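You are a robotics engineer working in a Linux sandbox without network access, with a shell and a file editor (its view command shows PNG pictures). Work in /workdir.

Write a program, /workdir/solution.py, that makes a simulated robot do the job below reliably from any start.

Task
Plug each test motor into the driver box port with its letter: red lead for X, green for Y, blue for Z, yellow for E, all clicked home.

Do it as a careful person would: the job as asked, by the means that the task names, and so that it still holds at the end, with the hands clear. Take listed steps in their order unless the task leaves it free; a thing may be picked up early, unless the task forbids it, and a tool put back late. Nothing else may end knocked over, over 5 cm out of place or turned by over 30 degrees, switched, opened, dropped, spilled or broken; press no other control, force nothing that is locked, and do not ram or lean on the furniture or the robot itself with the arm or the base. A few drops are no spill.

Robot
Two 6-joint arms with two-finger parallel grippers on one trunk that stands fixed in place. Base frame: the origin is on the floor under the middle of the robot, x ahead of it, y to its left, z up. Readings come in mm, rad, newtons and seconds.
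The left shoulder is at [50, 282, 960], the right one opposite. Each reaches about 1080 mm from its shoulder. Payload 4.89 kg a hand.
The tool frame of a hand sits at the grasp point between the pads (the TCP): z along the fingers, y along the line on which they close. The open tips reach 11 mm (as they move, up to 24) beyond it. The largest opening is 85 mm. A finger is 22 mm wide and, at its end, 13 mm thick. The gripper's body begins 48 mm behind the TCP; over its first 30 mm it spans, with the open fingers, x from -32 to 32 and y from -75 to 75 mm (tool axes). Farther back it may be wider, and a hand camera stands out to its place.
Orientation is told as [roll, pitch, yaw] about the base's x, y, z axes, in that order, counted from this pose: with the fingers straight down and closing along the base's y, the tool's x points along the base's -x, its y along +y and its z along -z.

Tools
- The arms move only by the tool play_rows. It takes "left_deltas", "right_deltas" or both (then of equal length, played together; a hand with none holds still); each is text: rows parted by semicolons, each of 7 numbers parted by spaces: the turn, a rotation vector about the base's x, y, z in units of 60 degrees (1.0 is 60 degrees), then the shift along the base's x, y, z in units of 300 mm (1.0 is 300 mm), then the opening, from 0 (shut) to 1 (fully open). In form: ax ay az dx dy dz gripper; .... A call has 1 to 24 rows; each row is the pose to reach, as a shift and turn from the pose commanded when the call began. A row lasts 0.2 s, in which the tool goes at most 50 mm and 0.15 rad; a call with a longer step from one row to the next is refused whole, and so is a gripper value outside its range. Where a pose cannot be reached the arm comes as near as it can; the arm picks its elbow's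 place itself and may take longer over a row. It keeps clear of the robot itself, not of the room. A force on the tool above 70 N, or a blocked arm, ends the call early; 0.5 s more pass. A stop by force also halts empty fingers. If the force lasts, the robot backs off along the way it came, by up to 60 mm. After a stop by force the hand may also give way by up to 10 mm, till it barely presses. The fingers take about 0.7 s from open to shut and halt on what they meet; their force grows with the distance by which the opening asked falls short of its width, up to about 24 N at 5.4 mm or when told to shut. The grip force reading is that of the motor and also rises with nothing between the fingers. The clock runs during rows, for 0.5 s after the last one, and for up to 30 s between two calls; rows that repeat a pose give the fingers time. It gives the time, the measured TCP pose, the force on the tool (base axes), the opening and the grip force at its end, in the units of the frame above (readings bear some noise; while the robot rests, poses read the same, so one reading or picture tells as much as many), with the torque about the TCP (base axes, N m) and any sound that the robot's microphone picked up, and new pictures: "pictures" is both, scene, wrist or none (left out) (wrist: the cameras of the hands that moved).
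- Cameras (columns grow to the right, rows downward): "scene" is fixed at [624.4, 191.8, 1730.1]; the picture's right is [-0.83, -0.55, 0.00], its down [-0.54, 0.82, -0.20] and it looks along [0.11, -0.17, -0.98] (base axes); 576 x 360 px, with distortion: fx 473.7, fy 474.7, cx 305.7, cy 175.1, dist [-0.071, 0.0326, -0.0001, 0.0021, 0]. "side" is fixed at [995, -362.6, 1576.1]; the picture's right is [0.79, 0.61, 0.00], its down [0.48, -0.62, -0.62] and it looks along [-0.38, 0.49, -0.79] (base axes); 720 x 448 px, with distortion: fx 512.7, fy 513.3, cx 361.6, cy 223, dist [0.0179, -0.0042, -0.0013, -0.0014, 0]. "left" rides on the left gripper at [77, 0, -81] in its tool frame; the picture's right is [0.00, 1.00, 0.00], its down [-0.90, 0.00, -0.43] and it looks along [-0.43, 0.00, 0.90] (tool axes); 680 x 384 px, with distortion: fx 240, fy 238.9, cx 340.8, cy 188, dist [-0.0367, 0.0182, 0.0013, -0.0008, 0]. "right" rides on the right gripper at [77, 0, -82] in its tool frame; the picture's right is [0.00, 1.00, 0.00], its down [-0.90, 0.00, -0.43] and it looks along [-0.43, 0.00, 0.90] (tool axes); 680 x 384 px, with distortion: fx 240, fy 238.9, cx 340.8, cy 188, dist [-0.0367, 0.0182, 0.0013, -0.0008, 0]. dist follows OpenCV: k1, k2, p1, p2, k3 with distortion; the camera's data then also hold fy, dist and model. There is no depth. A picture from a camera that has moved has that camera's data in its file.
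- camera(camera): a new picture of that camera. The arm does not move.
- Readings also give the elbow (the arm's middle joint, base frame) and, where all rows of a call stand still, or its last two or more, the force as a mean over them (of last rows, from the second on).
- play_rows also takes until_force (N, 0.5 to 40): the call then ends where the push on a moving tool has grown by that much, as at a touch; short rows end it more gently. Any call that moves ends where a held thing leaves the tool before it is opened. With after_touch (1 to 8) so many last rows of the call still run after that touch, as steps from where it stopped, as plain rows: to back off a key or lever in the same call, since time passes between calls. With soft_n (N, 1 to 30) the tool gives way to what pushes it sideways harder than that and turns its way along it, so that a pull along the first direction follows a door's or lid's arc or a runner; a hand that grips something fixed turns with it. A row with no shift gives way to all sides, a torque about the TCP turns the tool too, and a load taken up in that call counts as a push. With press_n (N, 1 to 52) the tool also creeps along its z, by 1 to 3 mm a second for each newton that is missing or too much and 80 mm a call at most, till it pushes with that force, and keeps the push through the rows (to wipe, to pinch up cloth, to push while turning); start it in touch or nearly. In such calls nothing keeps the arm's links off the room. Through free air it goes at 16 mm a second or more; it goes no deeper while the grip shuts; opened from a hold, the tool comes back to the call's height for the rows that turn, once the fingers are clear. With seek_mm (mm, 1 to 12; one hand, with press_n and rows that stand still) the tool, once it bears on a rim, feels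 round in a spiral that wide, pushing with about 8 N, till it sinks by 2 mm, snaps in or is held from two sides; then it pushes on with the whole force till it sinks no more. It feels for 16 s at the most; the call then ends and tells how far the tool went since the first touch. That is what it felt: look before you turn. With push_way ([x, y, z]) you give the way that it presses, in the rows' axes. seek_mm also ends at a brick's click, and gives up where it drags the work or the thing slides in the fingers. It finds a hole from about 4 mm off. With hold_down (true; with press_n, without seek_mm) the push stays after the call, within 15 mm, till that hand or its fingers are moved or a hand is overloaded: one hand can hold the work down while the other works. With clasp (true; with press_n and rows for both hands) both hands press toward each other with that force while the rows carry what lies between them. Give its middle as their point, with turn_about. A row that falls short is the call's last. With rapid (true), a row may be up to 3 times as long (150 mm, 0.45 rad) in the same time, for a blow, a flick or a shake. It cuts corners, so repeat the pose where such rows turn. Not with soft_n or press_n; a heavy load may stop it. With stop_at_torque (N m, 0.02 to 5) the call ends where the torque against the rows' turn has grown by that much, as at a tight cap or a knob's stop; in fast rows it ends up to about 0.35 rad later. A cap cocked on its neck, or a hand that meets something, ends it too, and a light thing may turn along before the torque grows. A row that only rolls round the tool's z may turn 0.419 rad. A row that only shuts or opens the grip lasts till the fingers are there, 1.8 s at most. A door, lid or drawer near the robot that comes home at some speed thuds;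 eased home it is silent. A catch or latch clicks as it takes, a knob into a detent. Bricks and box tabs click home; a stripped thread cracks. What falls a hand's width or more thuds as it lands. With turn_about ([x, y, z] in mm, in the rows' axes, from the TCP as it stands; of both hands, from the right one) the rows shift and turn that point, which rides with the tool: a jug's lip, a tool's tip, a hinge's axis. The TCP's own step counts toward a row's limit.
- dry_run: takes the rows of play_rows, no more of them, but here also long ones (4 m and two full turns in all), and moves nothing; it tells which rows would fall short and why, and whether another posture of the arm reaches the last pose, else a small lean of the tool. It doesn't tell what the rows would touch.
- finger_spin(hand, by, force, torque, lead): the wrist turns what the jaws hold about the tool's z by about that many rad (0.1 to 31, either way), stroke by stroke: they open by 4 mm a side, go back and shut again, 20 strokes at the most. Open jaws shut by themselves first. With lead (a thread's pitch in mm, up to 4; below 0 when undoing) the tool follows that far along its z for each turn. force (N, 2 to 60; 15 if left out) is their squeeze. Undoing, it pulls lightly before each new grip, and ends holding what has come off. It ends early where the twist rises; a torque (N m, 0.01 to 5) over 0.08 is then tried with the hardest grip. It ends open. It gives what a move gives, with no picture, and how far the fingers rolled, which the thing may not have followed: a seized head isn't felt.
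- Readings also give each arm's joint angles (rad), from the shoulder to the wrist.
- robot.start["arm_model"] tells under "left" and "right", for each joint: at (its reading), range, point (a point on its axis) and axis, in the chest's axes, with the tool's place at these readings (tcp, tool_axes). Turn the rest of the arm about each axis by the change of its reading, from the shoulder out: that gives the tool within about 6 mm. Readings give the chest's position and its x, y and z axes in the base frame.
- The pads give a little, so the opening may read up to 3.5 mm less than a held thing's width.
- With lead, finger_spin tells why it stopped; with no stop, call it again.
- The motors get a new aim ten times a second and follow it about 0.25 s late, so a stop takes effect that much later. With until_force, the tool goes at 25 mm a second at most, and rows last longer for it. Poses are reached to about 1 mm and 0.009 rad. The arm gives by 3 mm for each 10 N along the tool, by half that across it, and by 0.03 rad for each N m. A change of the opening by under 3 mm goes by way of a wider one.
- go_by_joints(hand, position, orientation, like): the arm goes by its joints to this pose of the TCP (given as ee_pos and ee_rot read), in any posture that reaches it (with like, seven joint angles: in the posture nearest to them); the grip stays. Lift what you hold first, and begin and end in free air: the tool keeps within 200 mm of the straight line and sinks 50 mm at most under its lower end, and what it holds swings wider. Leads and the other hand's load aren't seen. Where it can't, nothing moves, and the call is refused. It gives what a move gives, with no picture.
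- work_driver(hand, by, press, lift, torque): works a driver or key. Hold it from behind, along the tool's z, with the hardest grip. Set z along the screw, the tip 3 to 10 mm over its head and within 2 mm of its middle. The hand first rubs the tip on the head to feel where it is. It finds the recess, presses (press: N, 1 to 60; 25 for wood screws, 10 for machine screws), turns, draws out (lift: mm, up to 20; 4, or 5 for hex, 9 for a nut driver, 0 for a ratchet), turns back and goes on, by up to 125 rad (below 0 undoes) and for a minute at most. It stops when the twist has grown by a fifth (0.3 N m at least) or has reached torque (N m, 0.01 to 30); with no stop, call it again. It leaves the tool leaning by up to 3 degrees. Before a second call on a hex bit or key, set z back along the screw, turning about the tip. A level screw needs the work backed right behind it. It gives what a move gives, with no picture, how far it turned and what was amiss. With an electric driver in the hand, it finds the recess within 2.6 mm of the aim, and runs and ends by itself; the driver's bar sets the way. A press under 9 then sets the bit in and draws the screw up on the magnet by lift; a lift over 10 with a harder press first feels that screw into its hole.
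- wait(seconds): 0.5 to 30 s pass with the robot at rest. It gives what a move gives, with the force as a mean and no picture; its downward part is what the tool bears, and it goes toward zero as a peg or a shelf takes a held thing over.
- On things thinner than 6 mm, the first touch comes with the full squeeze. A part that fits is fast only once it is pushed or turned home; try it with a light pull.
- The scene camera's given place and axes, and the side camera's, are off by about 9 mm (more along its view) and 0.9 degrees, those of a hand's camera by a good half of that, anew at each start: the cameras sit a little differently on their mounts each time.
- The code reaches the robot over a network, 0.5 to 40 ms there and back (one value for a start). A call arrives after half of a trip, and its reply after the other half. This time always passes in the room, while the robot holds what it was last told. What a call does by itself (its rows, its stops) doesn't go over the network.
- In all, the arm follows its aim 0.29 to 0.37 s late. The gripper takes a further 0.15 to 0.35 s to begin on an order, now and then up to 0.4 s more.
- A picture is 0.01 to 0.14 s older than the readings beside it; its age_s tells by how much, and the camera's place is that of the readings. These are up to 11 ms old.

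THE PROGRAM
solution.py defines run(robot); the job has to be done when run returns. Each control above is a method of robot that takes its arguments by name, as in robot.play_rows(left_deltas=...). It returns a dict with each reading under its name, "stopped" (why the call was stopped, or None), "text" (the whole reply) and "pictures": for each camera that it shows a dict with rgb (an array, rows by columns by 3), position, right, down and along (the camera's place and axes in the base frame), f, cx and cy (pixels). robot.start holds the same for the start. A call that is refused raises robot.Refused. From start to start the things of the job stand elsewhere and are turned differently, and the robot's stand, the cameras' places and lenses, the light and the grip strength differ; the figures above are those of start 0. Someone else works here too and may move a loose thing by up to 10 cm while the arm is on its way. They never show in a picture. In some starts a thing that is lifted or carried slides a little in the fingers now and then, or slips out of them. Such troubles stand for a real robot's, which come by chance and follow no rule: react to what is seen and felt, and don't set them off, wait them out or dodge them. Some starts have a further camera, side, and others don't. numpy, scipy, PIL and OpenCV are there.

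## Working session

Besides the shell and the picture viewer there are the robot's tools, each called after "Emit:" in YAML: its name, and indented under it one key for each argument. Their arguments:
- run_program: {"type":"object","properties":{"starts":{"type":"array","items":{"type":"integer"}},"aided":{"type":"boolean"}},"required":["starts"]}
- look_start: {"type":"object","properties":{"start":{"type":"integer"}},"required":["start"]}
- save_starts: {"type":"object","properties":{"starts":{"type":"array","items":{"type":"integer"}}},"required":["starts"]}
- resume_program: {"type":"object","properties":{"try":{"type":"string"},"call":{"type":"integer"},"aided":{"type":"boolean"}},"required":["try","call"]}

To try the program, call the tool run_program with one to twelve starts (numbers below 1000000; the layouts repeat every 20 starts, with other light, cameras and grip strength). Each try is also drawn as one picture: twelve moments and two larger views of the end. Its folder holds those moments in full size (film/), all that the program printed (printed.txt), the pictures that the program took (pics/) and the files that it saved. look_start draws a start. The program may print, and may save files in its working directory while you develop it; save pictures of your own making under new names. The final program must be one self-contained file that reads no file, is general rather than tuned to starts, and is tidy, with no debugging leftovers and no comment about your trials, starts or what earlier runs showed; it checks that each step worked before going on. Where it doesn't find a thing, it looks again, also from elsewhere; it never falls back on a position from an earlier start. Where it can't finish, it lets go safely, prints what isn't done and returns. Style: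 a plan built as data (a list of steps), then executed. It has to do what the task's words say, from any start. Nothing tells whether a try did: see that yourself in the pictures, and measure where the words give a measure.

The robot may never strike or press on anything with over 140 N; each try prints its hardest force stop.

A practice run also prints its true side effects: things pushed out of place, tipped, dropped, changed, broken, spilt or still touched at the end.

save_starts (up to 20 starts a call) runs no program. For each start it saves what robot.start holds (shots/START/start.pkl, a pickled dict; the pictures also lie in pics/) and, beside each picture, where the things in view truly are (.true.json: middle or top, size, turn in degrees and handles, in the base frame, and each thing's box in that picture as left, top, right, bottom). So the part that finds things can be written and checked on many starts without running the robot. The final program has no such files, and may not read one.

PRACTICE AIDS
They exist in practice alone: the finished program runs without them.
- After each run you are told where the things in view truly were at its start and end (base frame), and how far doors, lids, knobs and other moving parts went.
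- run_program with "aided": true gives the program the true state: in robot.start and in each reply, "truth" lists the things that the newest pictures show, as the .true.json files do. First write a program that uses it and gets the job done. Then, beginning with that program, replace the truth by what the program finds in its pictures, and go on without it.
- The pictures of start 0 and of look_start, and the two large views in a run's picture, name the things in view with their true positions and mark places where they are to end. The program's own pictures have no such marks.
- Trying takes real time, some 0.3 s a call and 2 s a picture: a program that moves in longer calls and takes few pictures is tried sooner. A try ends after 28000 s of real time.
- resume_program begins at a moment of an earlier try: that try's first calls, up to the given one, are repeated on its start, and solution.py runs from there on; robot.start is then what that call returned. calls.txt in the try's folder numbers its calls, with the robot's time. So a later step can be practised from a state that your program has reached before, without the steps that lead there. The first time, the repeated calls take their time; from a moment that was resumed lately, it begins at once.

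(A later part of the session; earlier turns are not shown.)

View /workdir/v/a.png

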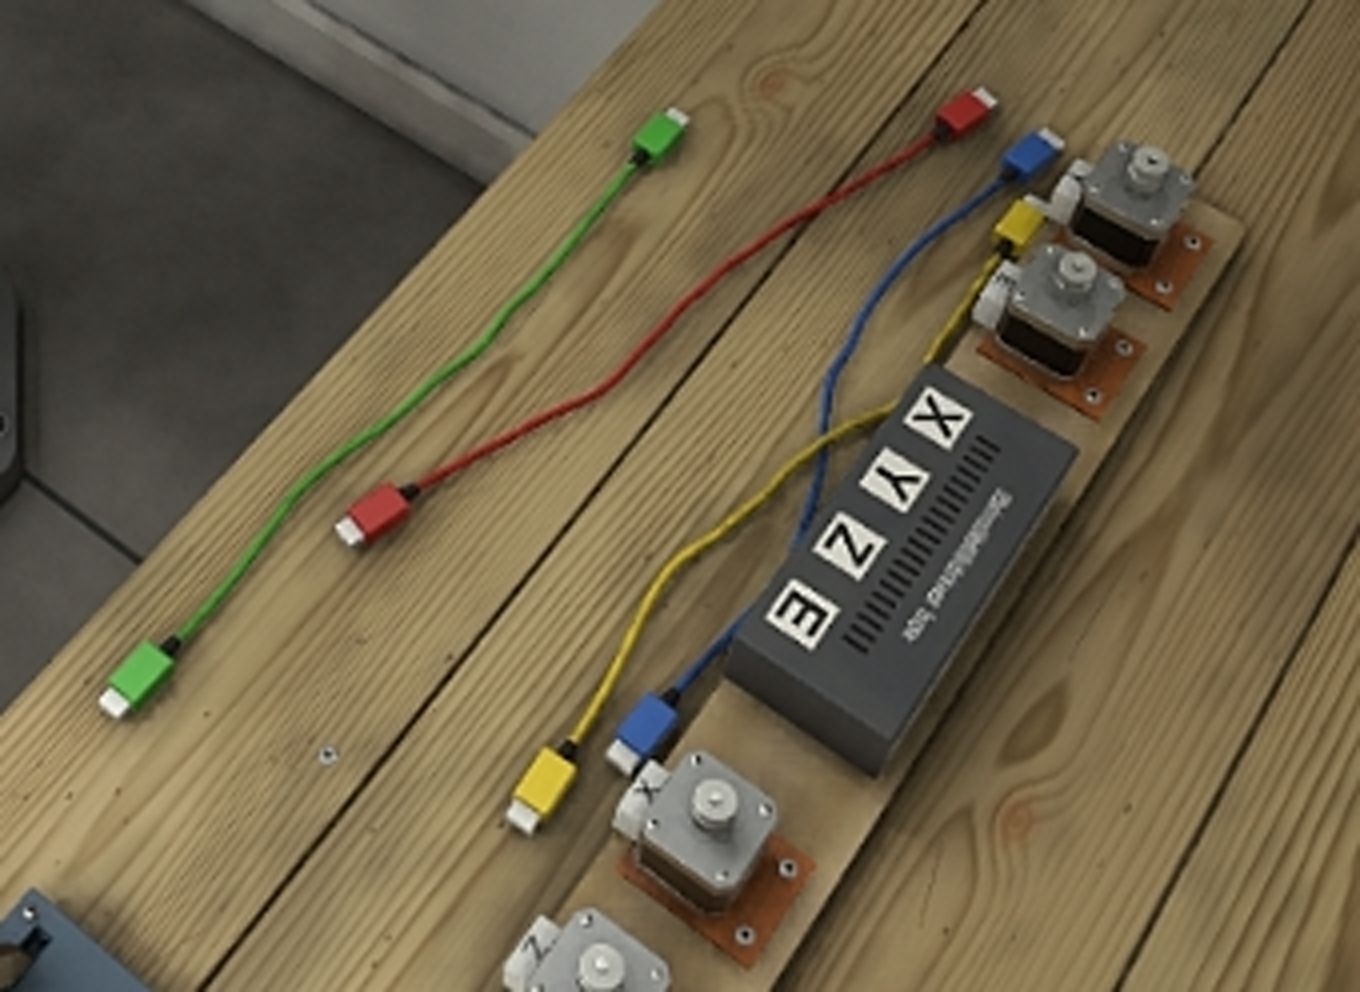

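View /workdir/v/m0.png

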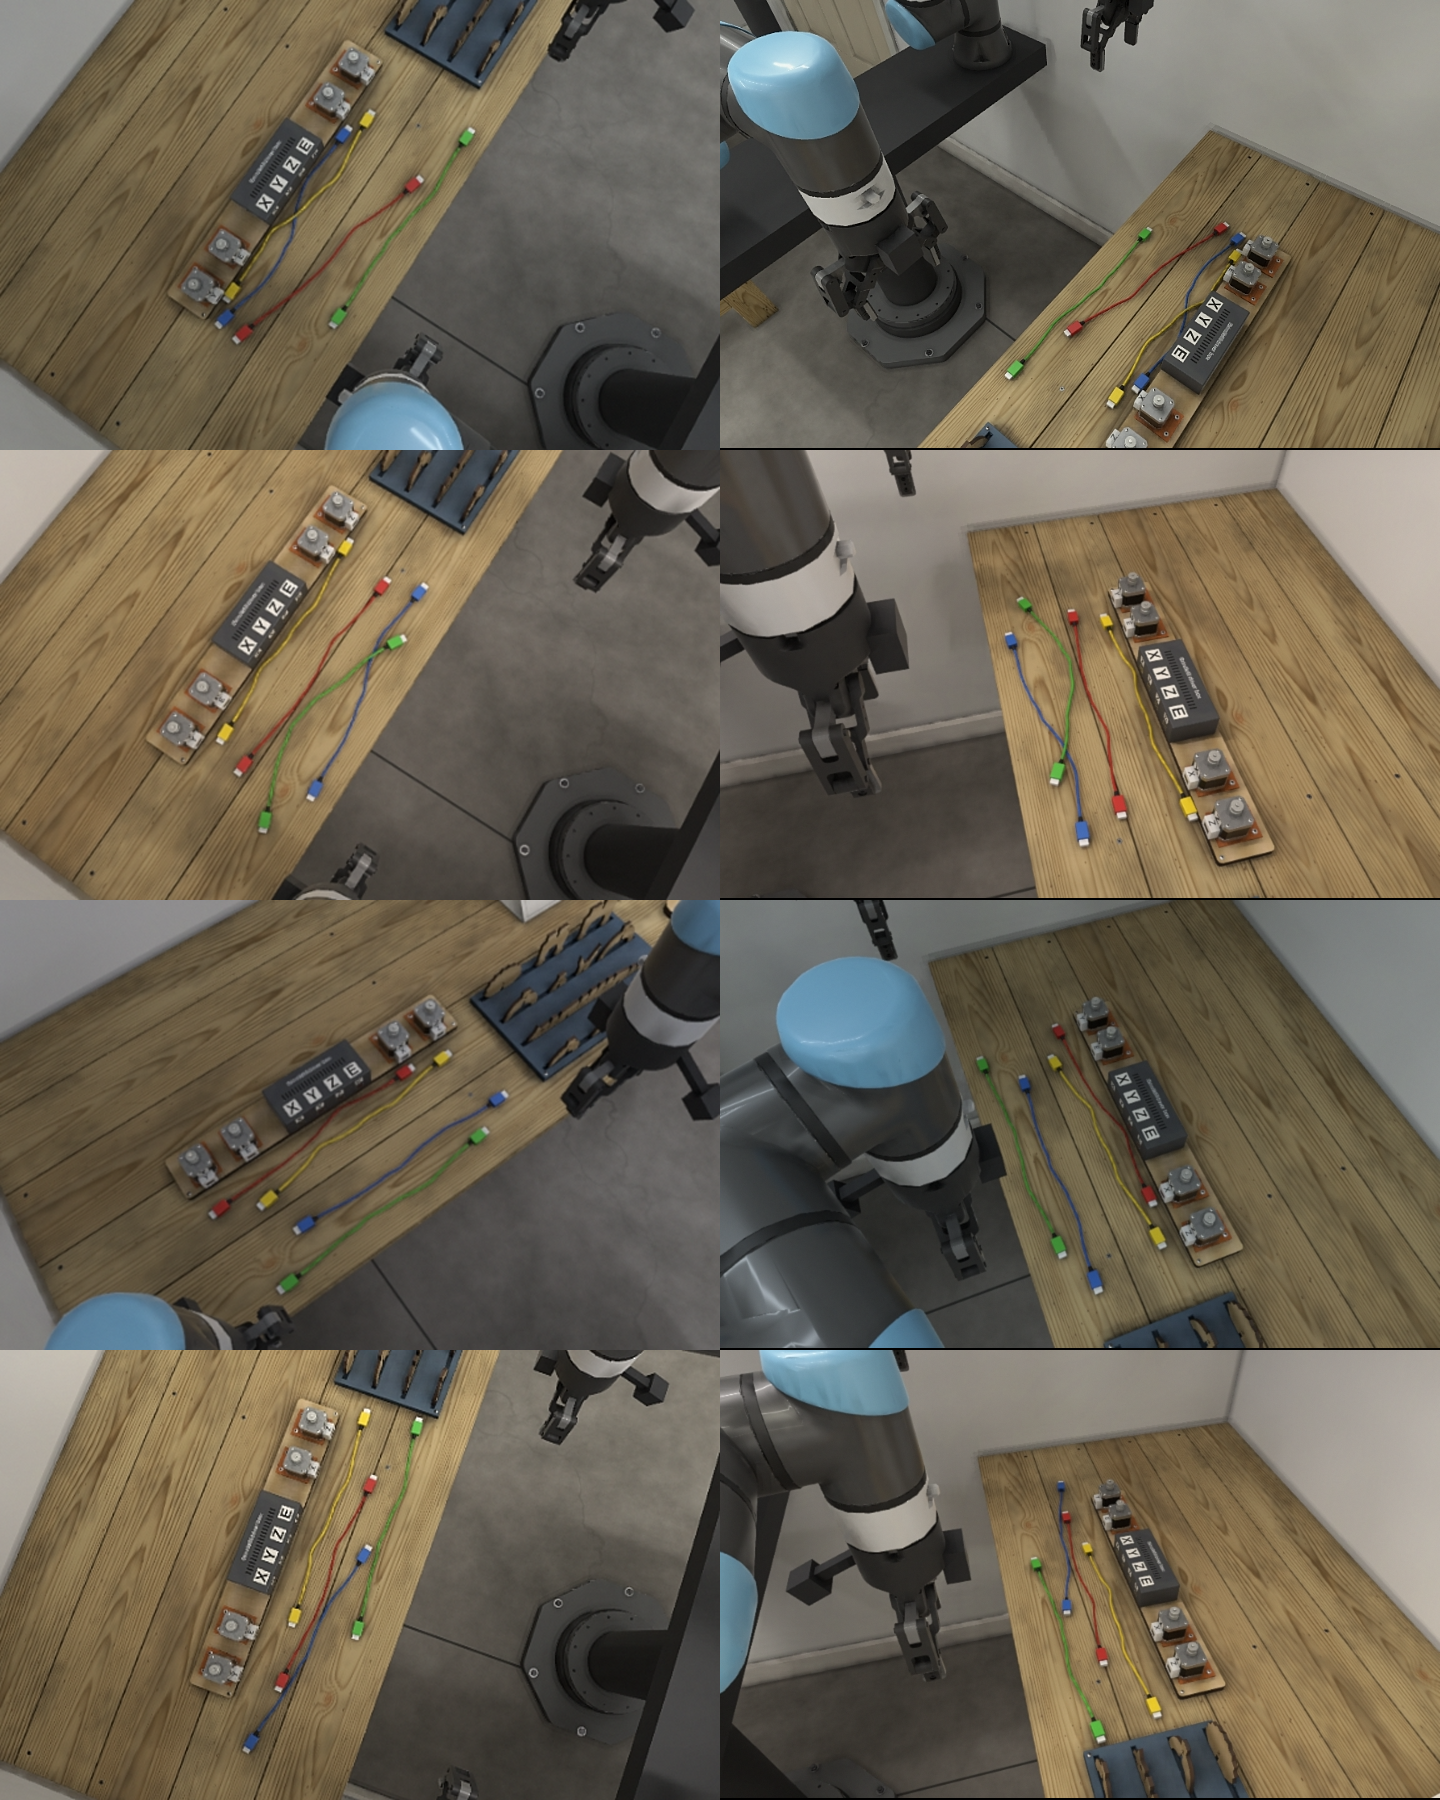

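View /workdir/v/m4.png

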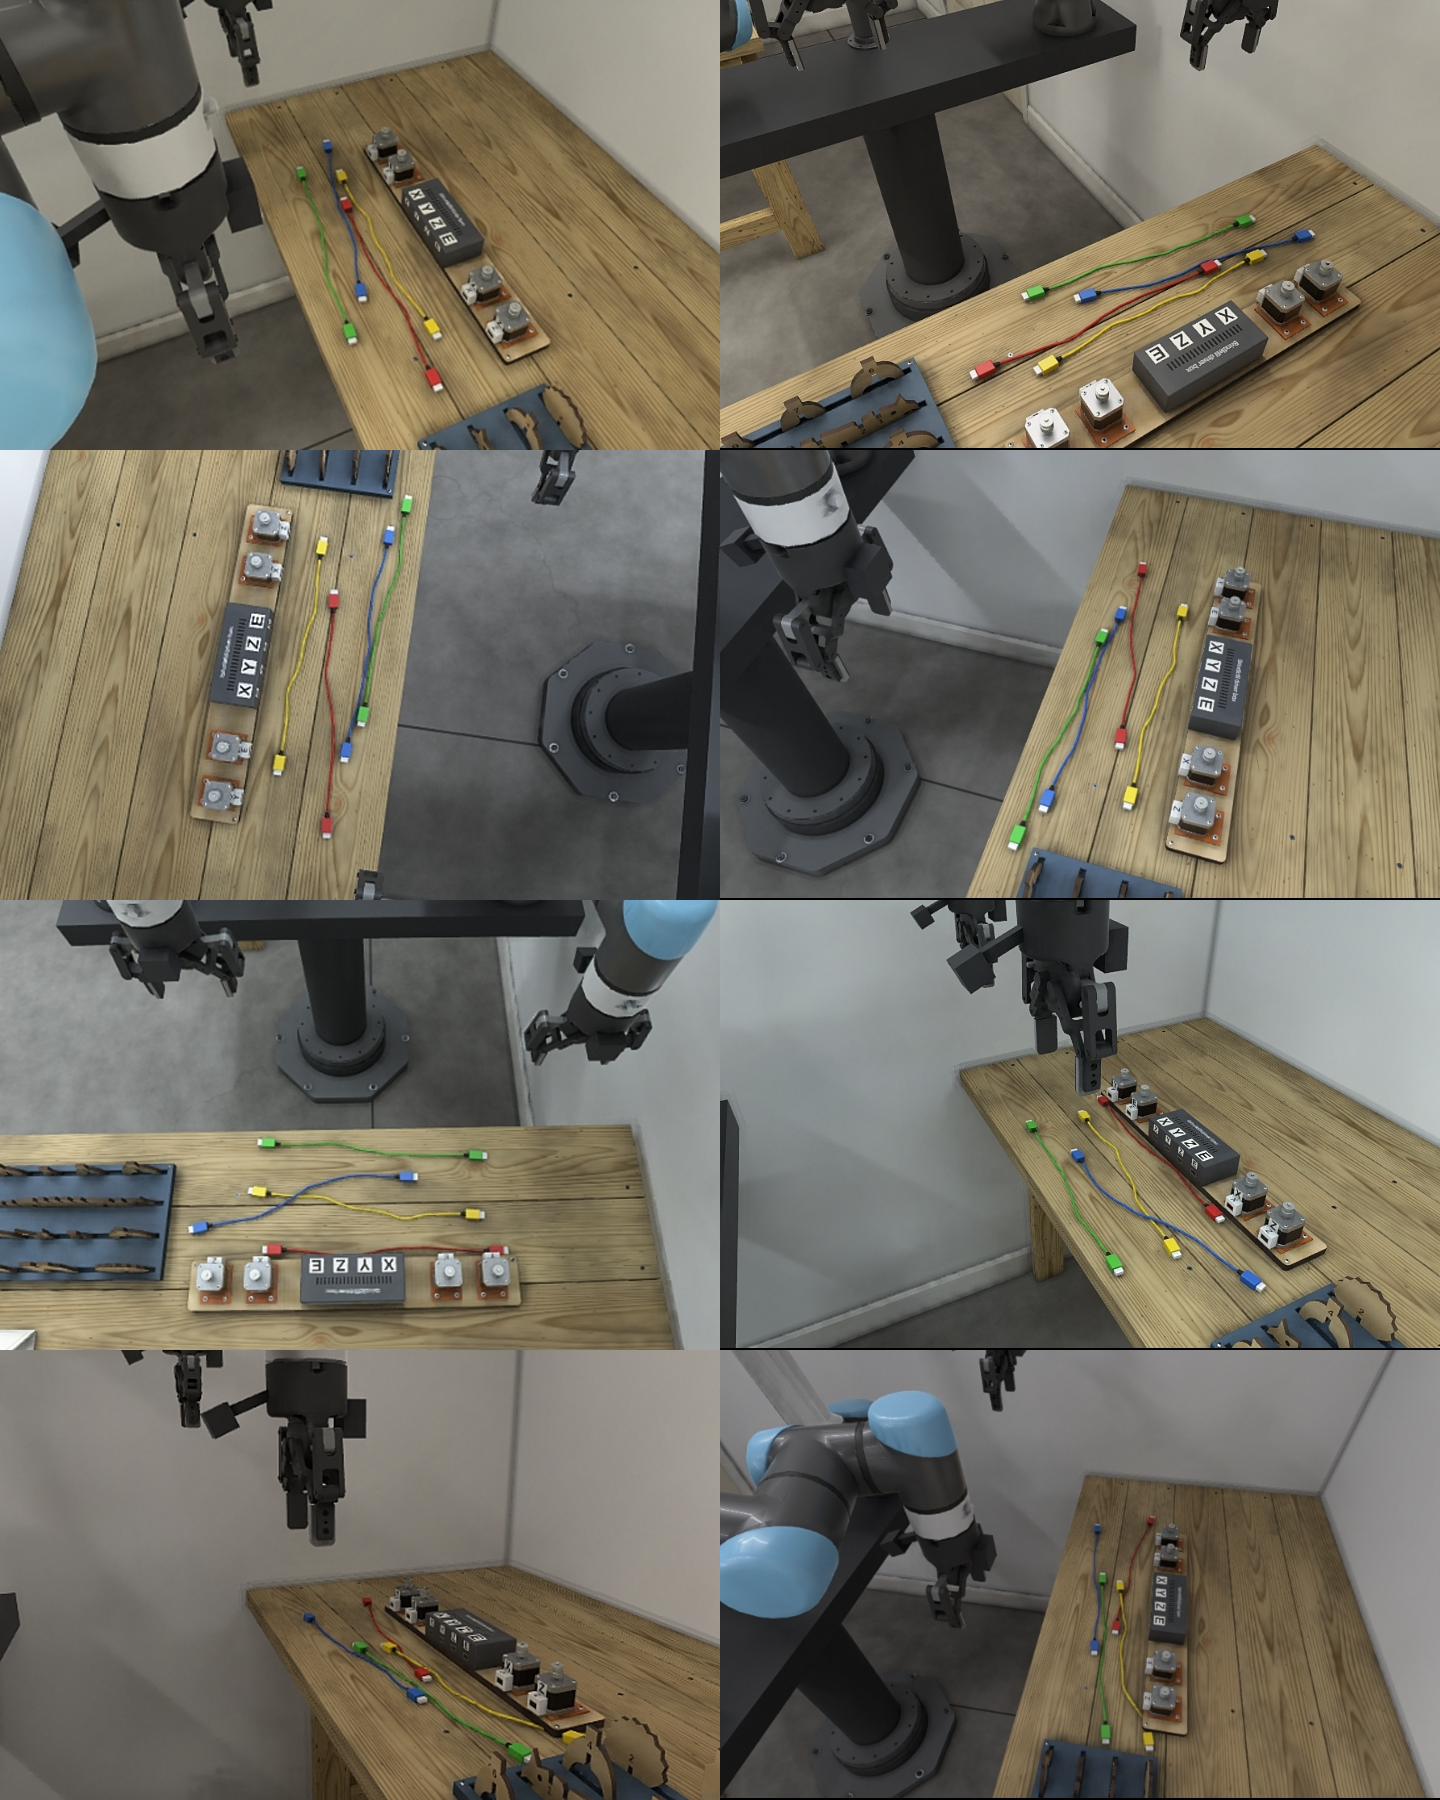

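```bash
cd /workdir; python3 -c "
import json,glob,pickle
for i in range(20):
    d={}
    for f in glob.glob(f'shots/{i}/pics/*.true.json'):
        for t in json.load(open(f))['things']:
            d[(t['name'],tuple(t['centre']))]=t
    s=pickle.load(open(f'shots/{i}/start.pkl','rb'))
    print(i,s['left_ee_pos'],s['left_ee_rot'],s['right_ee_pos'],s['chest position'],list(s['pictures']))
    print('   ',' '.join(f\"{k[0][0]}({k[1][0]:.0f},{k[1][1]:.0f},{k[1][2]:.0f};{t['yaw']:.0f},{t['tilt']})\" for k,t in sorted(d.items()) if 'plug' in k[0]))
    print('   ',[ (k[0],k[1]) for k in d if 'plug' not in k[0] and 'lead' not in k[0]][:2])
"
```

```text
0 [590.6, 247.3, 1105.0] [0.0, 0.0, 0.0] [635.1, -242.0, 1068.9] [-0.1, -0.1, 959.8] ['scene', 'right', 'left', 'side']
    b(865,321,746;-12,90) b(875,-52,746;177,90) g(694,-162,746;178,90) g(710,217,746;-2,90) r(725,-42,746;165,90) r(826,324,746;-15,90) y(856,-96,746;-178,90) y(881,279,746;-1,90)
    [('flank rib', (737.0, -303.0, 778.0)), ('loin rib', (737.0, -395.0, 773.0))]
1 [584.5, 338.7, 1036.9] [0.0, 0.0, 0.0] [540.5, -147.6, 1099.3] [0.1, 0.0, 959.9] ['scene', 'right', 'left', 'side']
    b(694,258,746;5,90) b(730,-117,746;174,90) g(715,-20,746;151,87) g(732,341,746;21,90) r(789,-91,746;177,90) r(812,288,746;-3,90) y(866,263,746;2,90) y(881,-117,746;-178,90)
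    [('flank rib', (737.0, -303.0, 778.0))]
2 [553.9, 401.0, 1014.6] [0.0, 0.0, 0.0] [553.7, -86.4, 1057.6] [0.0, -0.0, 959.9] ['scene', 'right', 'left', 'side']
    b(691,-117,746;178,90) b(701,263,746;-2,90) g(642,331,746;3,90) g(659,-49,746;-177,90) r(800,357,746;6,90) r(822,-21,746;-179,90) y(768,288,746;8,90) y(806,-89,746;-177,90)
    [('flank rib', (687.0, -253.0, 778.0)), ('chest rib', (799.0, -253.0, 781.0))]
3 [509.9, 325.2, 1111.9] [0.0, 0.0, 0.0] [517.7, -215.0, 1034.0] [-0.1, -0.2, 959.9] ['scene', 'right', 'left', 'side']
    b(711,27,746;169,90) b(784,400,746;-11,90) g(677,156,746;4,90) g(701,-223,746;-176,90) r(744,-95,746;176,90) r(770,284,746;-4,90) y(788,173,746;1,90) y(796,-207,746;-179,90)
    [('flank rib', (687.0, -303.0, 778.0)), ('loin rib', (687.0, -395.0, 773.0))]
4 [673.6, 324.4, 1029.9] [0.0, 0.0, 0.0] [540.0, -149.9, 1106.4] [-0.0, -0.0, 960.1] ['scene', 'right', 'left', 'side']
    b(747,53,746;168,90) b(827,424,746;-12,90) g(703,-11,746;173,90) g(750,366,746;-7,90) r(783,-130,746;178,90) r(799,250,746;-2,90) y(820,326,746;-4,90) y(821,-54,746;-179,90)
    [('flank rib', (737.0, -253.0, 778.0)), ('loin rib', (737.0, -345.0, 773.0))]
5 [673.2, 388.5, 1068.8] [0.0, 0.0, 0.0] [528.4, -186.7, 1048.8] [-0.0, -0.1, 960.0] ['scene', 'right', 'left', 'side']
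    b(717,-180,746;177,90) b(735,199,746;-3,90) g(694,-242,746;177,90) g(716,138,746;-3,90) r(747,324,746;7,90) r(794,-53,746;-173,90) y(829,-144,746;178,90) y(840,236,746;-2,90)
    [('flank rib', (737.0, -303.0, 778.0)), ('loin rib', (737.0, -395.0, 773.0))]
6 [616.4, 377.3, 1026.5] [0.0, 0.0, 0.0] [547.4, -119.9, 1098.1] [-0.2, -0.0, 960.1] ['scene', 'right', 'left', 'side']
    b(700,166,746;-3,90) b(785,-197,746;-167,90) g(633,-88,746;175,90) g(663,291,746;-5,90) r(823,-68,746;179,90) r(832,312,746;-1,90) y(722,-99,746;171,90) y(769,277,746;-5,90)
    [('flank rib', (687.0, -303.0, 778.0)), ('chest rib', (799.0, -303.0, 781.0))]
7 [482.1, 348.9, 1109.5] [0.0, 0.0, 0.0] [550.2, -107.5, 1010.3] [-0.0, -0.1, 960.1] ['scene', 'right', 'left', 'side']
    b(681,382,746;7,90) b(729,5,746;-173,90) g(719,204,746;6,90) g(777,-172,746;-171,90) r(768,64,746;179,90) r(823,440,746;-11,90) y(764,186,746;10,87) y(853,-174,749;-169,101)
    [('flank rib', (687.0, -253.0, 778.0)), ('loin rib', (687.0, -345.0, 773.0))]
8 [651.8, 317.1, 1090.9] [0.0, 0.0, 0.0] [641.3, -203.8, 1069.6] [0.1, 0.1, 959.9] ['scene', 'right', 'left', 'side']
    b(693,-190,746;169,90) b(764,183,746;-11,90) g(779,-62,746;179,90) g(784,318,746;-1,90) r(765,28,750;130,92) r(875,361,746;11,90) y(792,180,750;27,91) y(808,-184,746;164,90)
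    [('flank rib', (737.0, -303.0, 778.0)), ('loin rib', (737.0, -395.0, 773.0))]
9 [630.5, 371.0, 1072.9] [0.0, 0.0, 0.0] [538.8, -153.7, 1016.3] [-0.1, 0.0, 960.0] ['scene', 'right', 'left', 'side']
    b(745,150,746;12,87) b(812,-223,746;-171,90) g(718,-64,746;164,90) g(821,301,746;-17,90) r(832,387,746;8,90) r(864,8,746;-175,90) y(830,221,746;1,90) y(837,-159,746;-179,90)
    [('flank rib', (737.0, -303.0, 778.0)), ('loin rib', (737.0, -395.0, 773.0))]
10 [613.9, 316.0, 1005.6] [0.0, 0.0, 0.0] [625.0, -179.8, 1027.1] [-0.0, 0.1, 960.2] ['scene', 'right', 'left', 'side']
    b(712,-33,746;176,90) b(741,346,746;-4,90) g(644,172,746;6,90) g(687,-206,746;-174,90) r(747,178,746;4,90) r(830,-182,746;179,90) y(792,-211,746;178,90) y(804,168,746;1,90)
    [('flank rib', (687.0, -303.0, 778.0)), ('chest rib', (799.0, -303.0, 781.0))]
11 [532.3, 274.9, 1082.9] [0.0, 0.0, 0.0] [543.3, -137.1, 1083.3] [-0.0, -0.0, 959.8] ['scene', 'right', 'left', 'side']
    b(701,331,746;3,90) b(741,-42,746;175,90) g(720,-115,746;-177,90) g(725,264,746;-6,90) r(778,302,746;14,90) r(881,-60,746;-172,90) y(837,325,746;10,90) y(838,-50,746;-178,90)
    [('flank rib', (737.0, -303.0, 778.0)), ('loin rib', (737.0, -395.0, 773.0))]
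12 [560.7, 338.2, 1071.1] [0.0, 0.0, 0.0] [542.9, -139.1, 1081.2] [0.2, -0.1, 960.1] ['scene', 'right', 'left', 'side']
    b(730,-113,746;166,87) b(741,263,746;1,90) g(721,193,746;16,87) g(752,-181,746;-178,90) r(857,-212,746;180,90) r(859,168,746;0,90) y(814,189,746;0,90) y(815,-191,746;-180,90)
    [('flank rib', (737.0, -303.0, 778.0)), ('loin rib', (737.0, -395.0, 773.0))]
13 [517.6, 215.3, 1112.6] [0.0, 0.0, 0.0] [639.5, -184.3, 1009.8] [0.0, -0.2, 959.9] ['scene', 'right', 'left', 'side']
    b(679,219,746;11,90) b(756,-153,746;-168,90) g(659,318,746;1,90) g(677,-62,746;-177,90) r(742,10,746;175,90) r(788,387,746;-7,90) y(804,199,746;2,90) y(820,-181,746;-178,90)
    [('flank rib', (687.0, -303.0, 778.0)), ('chest rib', (799.0, -303.0, 781.0))]
14 [662.9, 348.2, 1031.3] [0.0, 0.0, 0.0] [552.2, -95.5, 1077.0] [0.1, -0.1, 960.1] ['scene', 'right', 'left', 'side']
    b(665,33,746;162,89) b(769,397,746;-16,90) g(652,-94,746;177,90) g(672,285,746;-3,90) r(737,255,746;-21,86) r(755,-110,746;-175,90) y(712,-63,746;170,90) y(793,305,746;-9,90)
    [('flank rib', (687.0, -253.0, 778.0)), ('chest rib', (799.0, -253.0, 781.0))]
15 [648.3, 389.5, 1105.2] [0.0, 0.0, 0.0] [619.7, -228.8, 1082.8] [-0.1, 0.2, 959.9] ['scene', 'right', 'left', 'side']
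    b(761,212,746;9,90) b(799,-167,746;-176,90) g(803,-222,746;169,90) g(880,149,746;-7,90) r(779,-34,746;176,87) r(781,345,746;0,90) y(856,216,746;-10,90) y(861,-164,746;177,90)
    [('flank rib', (737.0, -303.0, 778.0)), ('loin rib', (737.0, -395.0, 773.0))]
16 [615.3, 387.0, 1088.1] [0.0, 0.0, 0.0] [547.2, -121.6, 1055.6] [-0.2, -0.2, 959.9] ['scene', 'right', 'left', 'side']
    b(763,-143,746;169,90) b(876,218,746;-19,91) g(674,122,746;71,90) g(818,-175,746;172,90) r(754,406,746;18,90) r(879,53,746;-172,90) y(730,-60,746;161,90) y(864,291,747;-10,86)
    [('flank rib', (737.0, -253.0, 778.0)), ('loin rib', (737.0, -345.0, 773.0))]
17 [634.2, 437.5, 1024.7] [0.0, 0.0, 0.0] [533.7, -171.2, 1066.9] [0.0, 0.0, 959.8] ['scene', 'right', 'left', 'side']
    b(650,36,746;161,88) b(744,404,746;-10,90) g(640,265,746;7,90) g(745,-101,746;-168,90) r(731,29,746;164,90) r(802,401,746;-4,90) y(728,326,750;5,93) y(807,-46,746;-176,90)
    [('flank rib', (687.0, -253.0, 778.0)), ('loin rib', (687.0, -345.0, 773.0))]
18 [676.9, 405.0, 1070.0] [0.0, 0.0, 0.0] [518.8, -212.0, 1103.5] [0.1, -0.0, 960.1] ['scene', 'right', 'left', 'side']
    b(698,-185,746;170,90) b(766,189,746;-10,90) g(689,297,746;1,90) g(697,-83,746;-179,90) r(788,-11,746;-175,90) r(857,361,746;0,90) y(799,283,746;12,88) y(865,-91,746;-170,90)
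    [('flank rib', (737.0, -303.0, 778.0)), ('loin rib', (737.0, -395.0, 773.0))]
19 [543.8, 384.5, 1015.6] [0.0, 0.0, 0.0] [547.9, -118.7, 1056.1] [-0.1, 0.1, 960.1] ['scene', 'right', 'left', 'side']
    b(752,-41,746;169,90) b(765,333,746;-10,90) g(653,215,746;3,90) g(671,-165,746;-177,90) r(727,30,746;156,90) r(809,396,746;-6,90) y(791,218,746;5,90) y(829,-160,746;-174,90)
    [('flank rib', (687.0, -253.0, 778.0)), ('loin rib', (687.0, -345.0, 773.0))]
```

```bash
cd /workdir; cat > geo.py <<'EOF'
import numpy as np, cv2, json, pickle
from scipy.spatial.transform import Rotation as Rot
def cam(p):
    R=np.array([p['right'],p['down'],p['along']],float)
    u,_,vt=np.linalg.svd(R); R=u@vt
    K=np.array([[p['f'],0,p['cx']],[0,p.get('fy',p['f']),p['cy']],[0,0,1]],float)
    return R,np.array(p['position'],float),K,np.array(p.get('dist',[0]*5),float)
def project(p,X):
    R,c,K,d=cam(p); Y=(np.asarray(X,float)-c)@R.T
    x=Y[...,0]/Y[...,2]; y=Y[...,1]/Y[...,2]; r2=x*x+y*y
    g=1+d[0]*r2+d[1]*r2*r2+d[4]*r2**3
    u=x*g+2*d[2]*x*y+d[3]*(r2+2*x*x); v=y*g+d[2]*(r2+2*y*y)+2*d[3]*x*y
    return np.stack([K[0,0]*u+K[0,2],K[1,1]*v+K[1,2]],-1)
def ray(p,uv):
    R,c,K,d=cam(p); uv=np.asarray(uv,float).reshape(-1,1,2)
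    n=cv2.undistortPointsIter(uv,K,d,None,None,(3,50,1e-9)).reshape(-1,2)
    v=np.c_[n,np.ones(len(n))]@R
    return c,v/np.linalg.norm(v,axis=1,keepdims=True)
def ortho(p,img,o,a,b,w,h,s):
    g=np.asarray(o,float)+ (np.arange(int(w*s))/s)[None,:,None]*np.asarray(a,float)+(np.arange(int(h*s))/s)[:,None,None]*np.asarray(b,float)
    uv=project(p,g).astype(np.float32)
    return cv2.remap(img,uv[...,0],uv[...,1],cv2.INTER_CUBIC)
def load(f):
    p=json.load(open(f.replace('.png','.json'))); return p,cv2.imread(f)
EOF
python3 -c "
from geo import *
import glob
out=[]
for i in range(20):
    best=None
    for c in ['scene','side']:
        p,im=load(f'shots/{i}/pics/000_{c}.png')
        if best is None or abs(p['along'][2])>best[0]: best=(abs(p['along'][2]),p,im)
    o=ortho(best[1],best[2],[1020,480,760],[0,-1,0],[-1,0,0],780,420,0.6)
    cv2.putText(o,str(i),(5,20),0,0.7,(255,255,255),2); out.append(o)
cv2.imwrite('v/a.png',np.vstack([np.hstack(out[j:j+4]) for j in range(0,20,4)]))
"
cat > solution.py <<'EOF'
import numpy as np, pickle
from scipy.spatial.transform import Rotation as Rot
R0=np.diag([-1.,1,-1])
def run(robot):
    st={'r':robot.start}
    cmd={h:(np.array(robot.start[h+'_ee_pos']),Rot.from_euler('xyz',robot.start[h+'_ee_rot'])) for h in ('left','right')}
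    def go(h,p,e,g=1.0,pic='wrist'):
        p0,r0=cmd[h]; r1=Rot.from_euler('xyz',e,degrees=True); d=np.array(p)-p0; w=(r1*r0.inv()).as_rotvec()
        n=int(max(np.linalg.norm(d)/45,np.linalg.norm(w)/0.14))+1
        rows=[np.r_[w*k/n/np.radians(60),d*k/n/300,g] for k in list(range(1,n+1))+[n,n]]
        r=robot.play_rows(**{h+'_deltas':';'.join(' '.join('%.5f'%v for v in x) for x in rows)},pictures=pic)
        cmd[h]=(np.array(p,float),r1); print(r['text']); return r
    go('left',[720,400,1100],[0,0,0])
    go('right',[760,60,950],[0,0,0])
    go('right',[800,60,860],[0,0,0])
    go('right',[850,60,800],[0,0,0])
    go('right',[850,-100,800],[0,0,0])
    go('right',[850,-100,800],[0,-25,0])
    go('right',[860,20,790],[0,-25,0],0.2,'both')
    go('right',[860,20,790],[0,-40,0],0.0,'both')
    go('right',[830,220,800],[0,-25,0],0.2)
    go('right',[725,-42,800],[0,0,0],0.4)
    go('right',[725,-42,800],[0,0,-90],0.4)
    go('right',[725,-42,900],[0,0,0],0.4)
EOF
```

```text
(no output)
```

View /workdir/v/a.png

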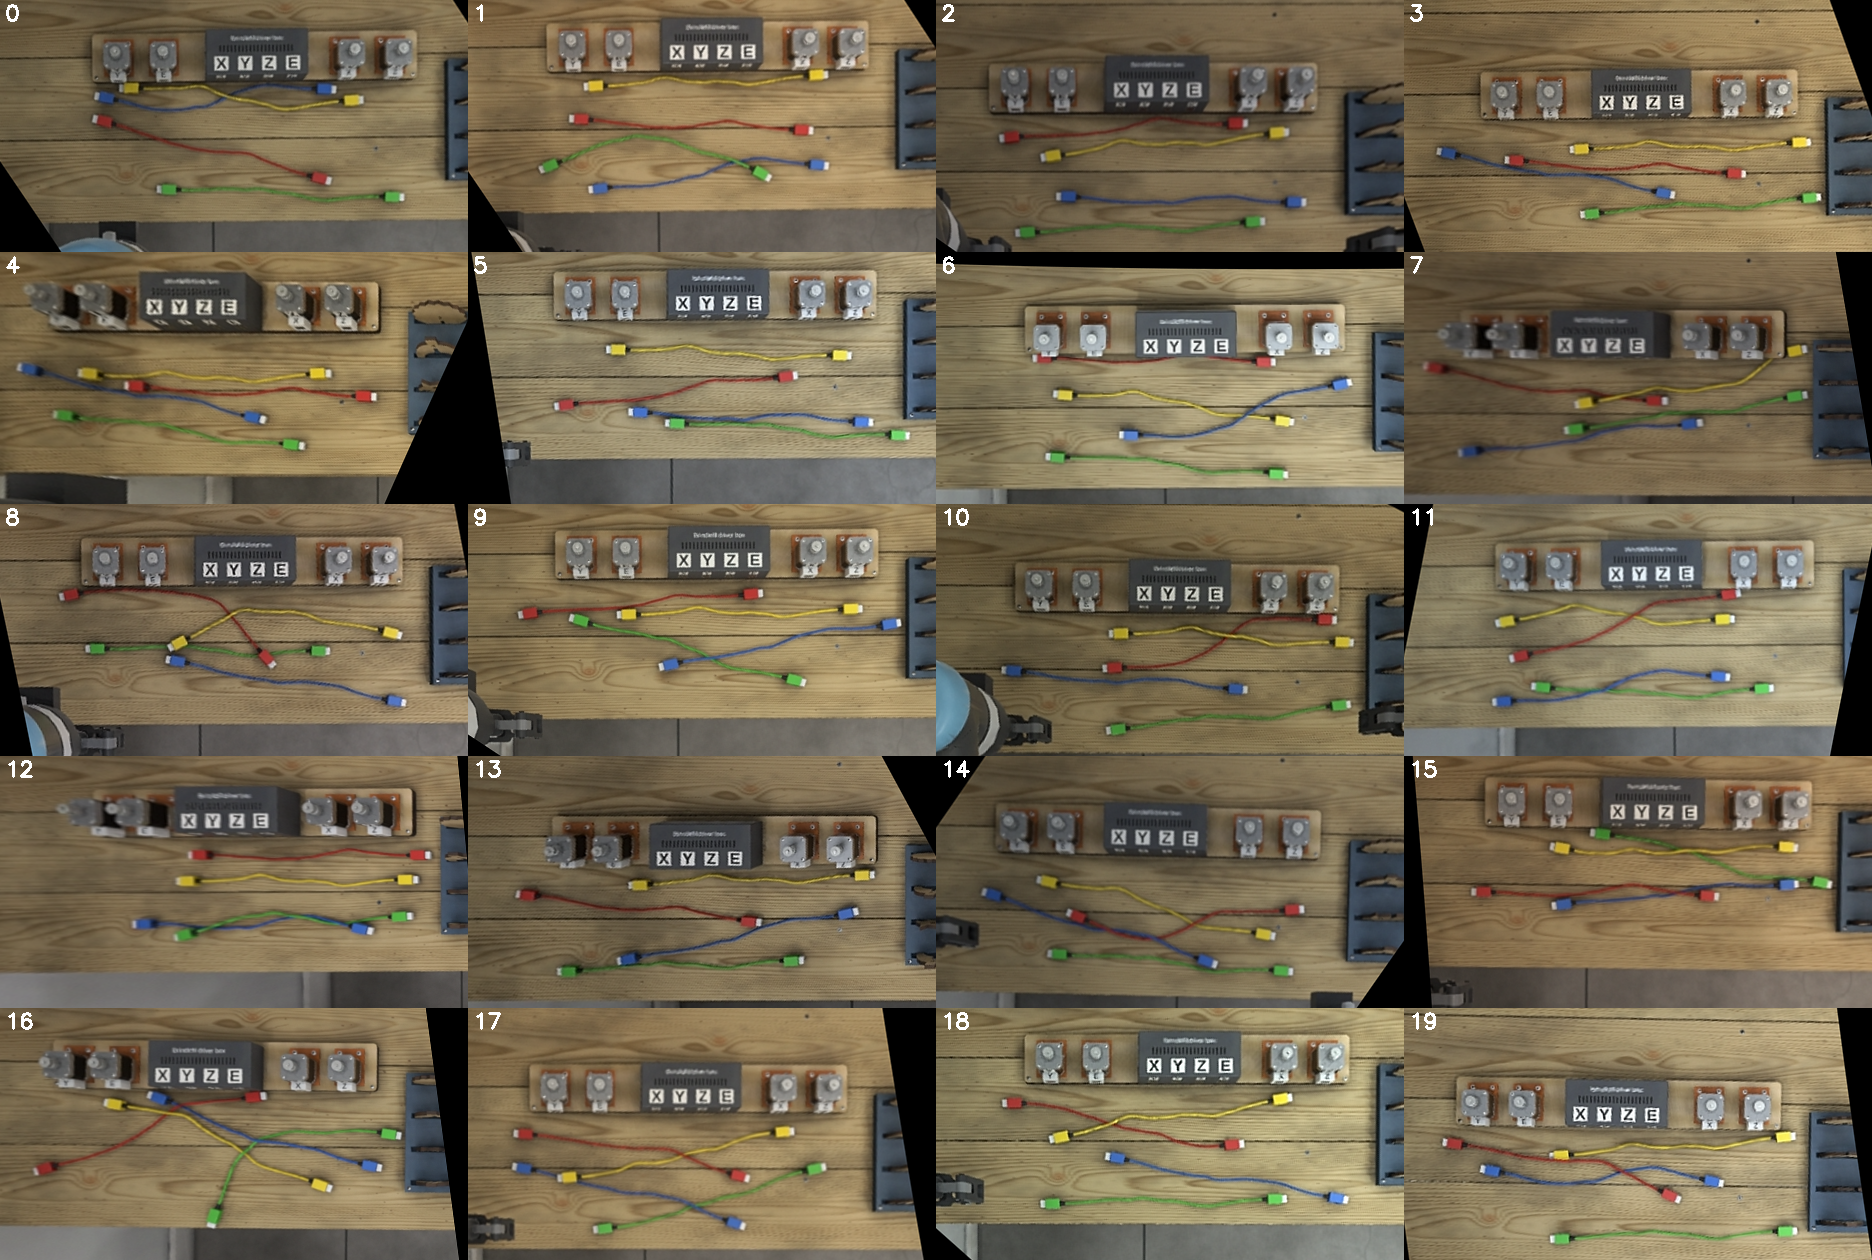

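Emit:
run_program:
  starts: [0]
  aided: true

```text
start 0: the program ran to its end; ended at 26 s after 12 calls; force stops 0; side effects: none; picture: runs/002_start0/film.png
truly, at the start (base frame, mm): red motor lead middle [776.0, 141.0, 742.0]; red plug middle [826.0, 324.0, 746.0], turned -15.0 degrees; red plug middle [725.0, -42.0, 746.0], turned 165.0 degrees; green motor lead middle [702.0, 27.0, 742.0]; green plug middle [710.0, 217.0, 746.0], turned -2.0 degrees; green plug middle [694.0, -162.0, 746.0], turned 178.0 degrees; blue motor lead middle [863.0, 135.0, 742.0]; blue plug middle [865.0, 321.0, 746.0], turned -12.0 degrees; blue plug middle [875.0, -52.0, 746.0], turned 177.0 degrees; yellow motor lead middle [864.0, 91.0, 744.0]; yellow plug middle [881.0, 279.0, 746.0], turned -1.0 degrees; yellow plug middle [856.0, -96.0, 746.0], turned -178.0 degrees; flank rib middle [737.0, -303.0, 778.0], turned -90.0 degrees; loin rib middle [737.0, -395.0, 773.0], turned -90.0 degrees; chest rib middle [849.0, -303.0, 781.0], turned -90.0 degrees; dinosaur spine middle [793.0, -425.0, 772.0], turned -90.0 degrees
truly, at the end (base frame, mm): red motor lead middle [776.0, 141.0, 742.0]; red plug middle [826.0, 324.0, 746.0], turned -15.0 degrees; red plug middle [725.0, -42.0, 746.0], turned 165.0 degrees; green motor lead middle [702.0, 27.0, 742.0]; green plug middle [710.0, 217.0, 746.0], turned -2.0 degrees; green plug middle [694.0, -162.0, 746.0], turned 178.0 degrees; blue motor lead middle [863.0, 135.0, 742.0]; blue plug middle [865.0, 321.0, 746.0], turned -12.0 degrees; blue plug middle [875.0, -52.0, 746.0], turned 177.0 degrees; yellow motor lead middle [864.0, 91.0, 744.0]; yellow plug middle [881.0, 279.0, 746.0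], turned -1.0 degrees; yellow plug middle [856.0, -96.0, 746.0], turned -178.0 degrees; flank rib middle [737.0, -303.0, 778.0], turned -90.0 degrees; chest rib middle [849.0, -303.0, 781.0], turned -90.0 degrees; neck frill middle [905.0, -307.0, 780.0], turned -90.0 degrees; loin rib middle [737.0, -395.0, 773.0], turned -90.0 degrees
 -0.0001], [0.0, 1.0, 0.0], [0.0001, 0.0, 1.0]]
time_s: 19.6
left_ee_pos: [718.7, 401.9, 1100.1]
left_ee_rot: [0.0, 0.0, 0.0]
left_force: [0.6, -1.0, -0.1]
left_mean force: [0.03, 0.08, 0.12]
left_ft_torque: [0.02, -0.02, 0.01]
left_opening: 85.2
left_grip_force: 0.0
left_joint angles: [-0.178, 0.37, 0.0, 1.237, 1.607, 1.571, -0.178]
left_elbow: [213.1, 438.3, 1355.8]
right_ee_pos: [723.3, -48.9, 800.6]
right_ee_rot: [0.0, -0.009, 0.0]
right_force: [-0.1, -0.3, 0.7]
right_mean force: [-0.26, -0.5, -0.12]
right_ft_torque: [-0.01, 0.04, 0.01]
right_opening: 34.0
right_grip_force: 0.1
right_joint angles: [0.333, 0.827, 0.0, 1.297, 2.133, 1.573, 0.333]
right_elbow: [353.2, -312.3, 1246.2]
right joints allow a turn about the tool's z of: [2.618, -3.316]
chest position: [-0.1, -0.2, 959.8]
chest axes: [[1.0, -0.0001, 0.0], [0.0001, 1.0, 0.0001], [0.0, -0.0001, 1.0]]
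time_s: 23.0
left_ee_pos: [718.7, 401.8, 1100.1]
left_ee_rot: [0.0, 0.0, 0.0]
left_force: [0.6, -0.3, 0.5]
left_mean force: [0.03, -0.21, 0.07]
left_ft_torque: [-0.02, 0.04, 0.03]
left_opening: 85.2
left_grip_force: 0.2
left_joint angles: [-0.178, 0.37, 0.0, 1.237, 1.607, 1.571, -0.178]
left_elbow: [213.1, 438.3, 1355.8]
right_ee_pos: [724.5, -48.2, 799.9]
right_ee_rot: [-0.002, -0.01, -1.569]
right_force: [-0.8, 0.7, 0.3]
right_mean force: [0.37, -0.18, -0.13]
right_ft_torque: [0.02, 0.0, -0.04]
right_opening: 34.0
right_grip_force: 0.1
right_joint angles: [0.337, 0.836, 0.0, 1.278, 2.108, 1.58, 1.906]
right_elbow: [355.3, -309.2, 1243.8]
right joints allow a turn about the tool's z of: [1.047, -4.887]
chest position: [-0.1, -0.1, 959.8]
chest axes: [[1.0, 0.0, 0.0], [0.0, 1.0, 0.0], [0.0, 0.0, 1.0]]
time_s: 26.4
left_ee_pos: [718.7, 401.8, 1100.0]
left_ee_rot: [0.0, 0.0, 0.0]
left_force: [-0.8, 0.6, -0.4]
left_mean force: [-0.29, 0.06, 0.01]
left_ft_torque: [0.0, -0.01, -0.04]
left_opening: 85.2
left_grip_force: 0.0
left_joint angles: [-0.178, 0.37, 0.0, 1.237, 1.607, 1.571, -0.178]
left_elbow: [213.1, 438.3, 1355.8]
right_ee_pos: [724.5, -48.1, 899.7]
right_ee_rot: [0.004, -0.01, -0.002]
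right_force: [0.1, 0.5, -0.3]
right_mean force: [-0.17, 0.11, -0.06]
right_ft_torque: [0.02, -0.01, 0.0]
right_opening: 34.0
right_grip_force: 0.1
right_joint angles: [0.333, 0.721, 0.0, 1.213, 1.944, 1.571, 0.335]
right_elbow: [322.5, -322.2, 1278.1]
right joints allow a turn about the tool's z of: [2.618, -3.316]
chest position: [-0.1, -0.1, 959.8]
chest axes: [[1.0, 0.0, 0.0], [0.0, 1.0, 0.0], [0.0, 0.0, 1.0]]
```

```bash
cd /workdir; ls runs/002_start0 runs/002_start0/pics; cat runs/002_start0/calls.txt | cut -c1-250; grep -E "right_ee_pos|right_ee_rot|time_s|left_ee_pos" runs/002_start0/printed.txt | paste - - - -; head -40 runs/002_start0/printed.txt
```

```text
runs/002_start0:
calls.txt
film
film.png
pics
printed.txt
solution.py

runs/002_start0/pics:
000_left.json
000_left.png
000_right.json
000_right.png
000_scene.json
000_scene.png
000_side.json
000_side.png
001_left.json
001_left.png
002_right.json
002_right.png
003_right.json
003_right.png
005_right.json
005_right.png
006_right.json
006_right.png
007_right.json
007_right.png
009_right.json
009_right.png
009_scene.json
009_scene.png
010_right.json
010_right.png
010_scene.json
010_scene.png
011_right.json
011_right.png
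012_right.json
012_right.png
013_right.json
013_right.png
015_right.json
015_right.png
1 2.0 s play_rows
2 4.6 s play_rows
3 6.2 s play_rows
4 7.8 s play_rows
5 9.6 s play_rows
6 11.4 s play_rows
7 13.6 s play_rows
8 15.0 s play_rows
9 17.1 s play_rows
10 19.6 s play_rows
11 23.0 s play_rows
12 26.4 s play_rows
time_s: 2.0	left_ee_pos: [718.7, 402.0, 1100.4]	right_ee_pos: [635.2, -241.9, 1068.9]	right_ee_rot: [0.0, 0.0, -0.002]
time_s: 4.6	left_ee_pos: [719.1, 401.9, 1100.2]	right_ee_pos: [760.0, 59.8, 949.3]	right_ee_rot: [0.0, 0.0, -0.002]
time_s: 6.2	left_ee_pos: [719.1, 402.0, 1100.1]	right_ee_pos: [799.9, 59.8, 860.5]	right_ee_rot: [0.0, 0.0, -0.002]
time_s: 7.8	left_ee_pos: [719.0, 401.9, 1100.1]	right_ee_pos: [848.6, 58.6, 800.7]	right_ee_rot: [0.0, 0.0, -0.002]
time_s: 9.6	left_ee_pos: [719.1, 401.8, 1100.1]	right_ee_pos: [850.1, -101.0, 799.6]	right_ee_rot: [0.0, 0.0, -0.002]
time_s: 11.4	left_ee_pos: [719.2, 401.7, 1100.1]	right_ee_pos: [849.9, -100.4, 800.2]	right_ee_rot: [-0.002, -0.433, 0.0]
time_s: 13.6	left_ee_pos: [719.0, 402.2, 1100.1]	right_ee_pos: [861.4, 20.8, 789.3]	right_ee_rot: [0.004, -0.435, -0.003]
time_s: 15.0	left_ee_pos: [718.9, 402.4, 1100.1]	right_ee_pos: [860.2, 19.8, 789.1]	right_ee_rot: [-0.002, -0.7, 0.002]
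time_s: 17.1	left_ee_pos: [719.1, 401.8, 1099.8]	right_ee_pos: [830.4, 214.3, 800.4]	right_ee_rot: [0.003, -0.445, 0.0]
time_s: 19.6	left_ee_pos: [718.7, 401.9, 1100.1]	right_ee_pos: [723.3, -48.9, 800.6]	right_ee_rot: [0.0, -0.009, 0.0]
time_s: 23.0	left_ee_pos: [718.7, 401.8, 1100.1]	right_ee_pos: [724.5, -48.2, 799.9]	right_ee_rot: [-0.002, -0.01, -1.569]
time_s: 26.4	left_ee_pos: [718.7, 401.8, 1100.0]	right_ee_pos: [724.5, -48.1, 899.7]	right_ee_rot: [0.004, -0.01, -0.002]
time_s: 2.0
left_ee_pos: [718.7, 402.0, 1100.4]
left_ee_rot: [0.0, 0.0, 0.0]
left_force: [-0.3, -0.1, -0.2]
left_mean force: [0.03, 0.47, 0.07]
left_ft_torque: [-0.01, 0.01, 0.02]
left_opening: 85.2
left_grip_force: 0.0
left_joint angles: [-0.178, 0.368, 0.0, 1.237, 1.606, 1.571, -0.178]
left_elbow: [211.3, 440.4, 1357.0]
right_ee_pos: [635.2, -241.9, 1068.9]
right_ee_rot: [0.0, 0.0, -0.002]
right_force: [-0.6, -0.1, 1.2]
right_mean force: [-0.35, -0.27, -0.18]
right_ft_torque: [-0.01, 0.0, 0.03]
right_opening: 85.2
right_grip_force: 0.1
right_joint angles: [0.075, 0.237, 0.0, 1.492, 1.73, 1.571, 0.077]
right_elbow: [156.2, -405.7, 1373.9]
left joints allow a turn about the tool's z of: [2.793, -3.142]
chest position: [-0.1, -0.1, 959.8]
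chest axes: [[1.0, 0.0, 0.0], [0.0, 1.0, 0.0], [0.0, 0.0, 1.0]]
time_s: 4.6
left_ee_pos: [719.1, 401.9, 1100.2]
left_ee_rot: [0.0, 0.0, 0.0]
left_force: [0.7, 0.1, 0.3]
left_mean force: [0.35, -0.02, 0.0]
left_ft_torque: [-0.01, -0.01, -0.01]
left_opening: 85.2
left_grip_force: 0.0
left_joint angles: [-0.178, 0.37, 0.0, 1.237, 1.607, 1.571, -0.178]
left_elbow: [211.3, 440.4, 1357.0]
right_ee_pos: [760.0, 59.8, 949.3]
right_ee_rot: [0.0, 0.0, -0.002]
right_force: [0.1, 0.4, 0.3]
right_mean force: [0.36, 0.67, 0.29]
right_ft_torque: [0.01, 0.02, 0.03]
right_opening: 85.2
right_grip_force: 0.1
right_joint angles: [0.442, 0.951, 0.0, 0.658, 1.609, 1.571, 0.443]
```

```bash
cd /workdir; python3 -c "
import cv2, numpy as np
P='runs/002_start0/pics/'
ims=[cv2.imread(P+f'{n:03d}_right.png') for n in (2,3,5,6,7,9,10,11,12,13)]
cv2.imwrite('v/a.png',np.vstack([np.hstack(ims[j:j+2]) for j in range(0,10,2)]))
"
```

```text
(no output)
```

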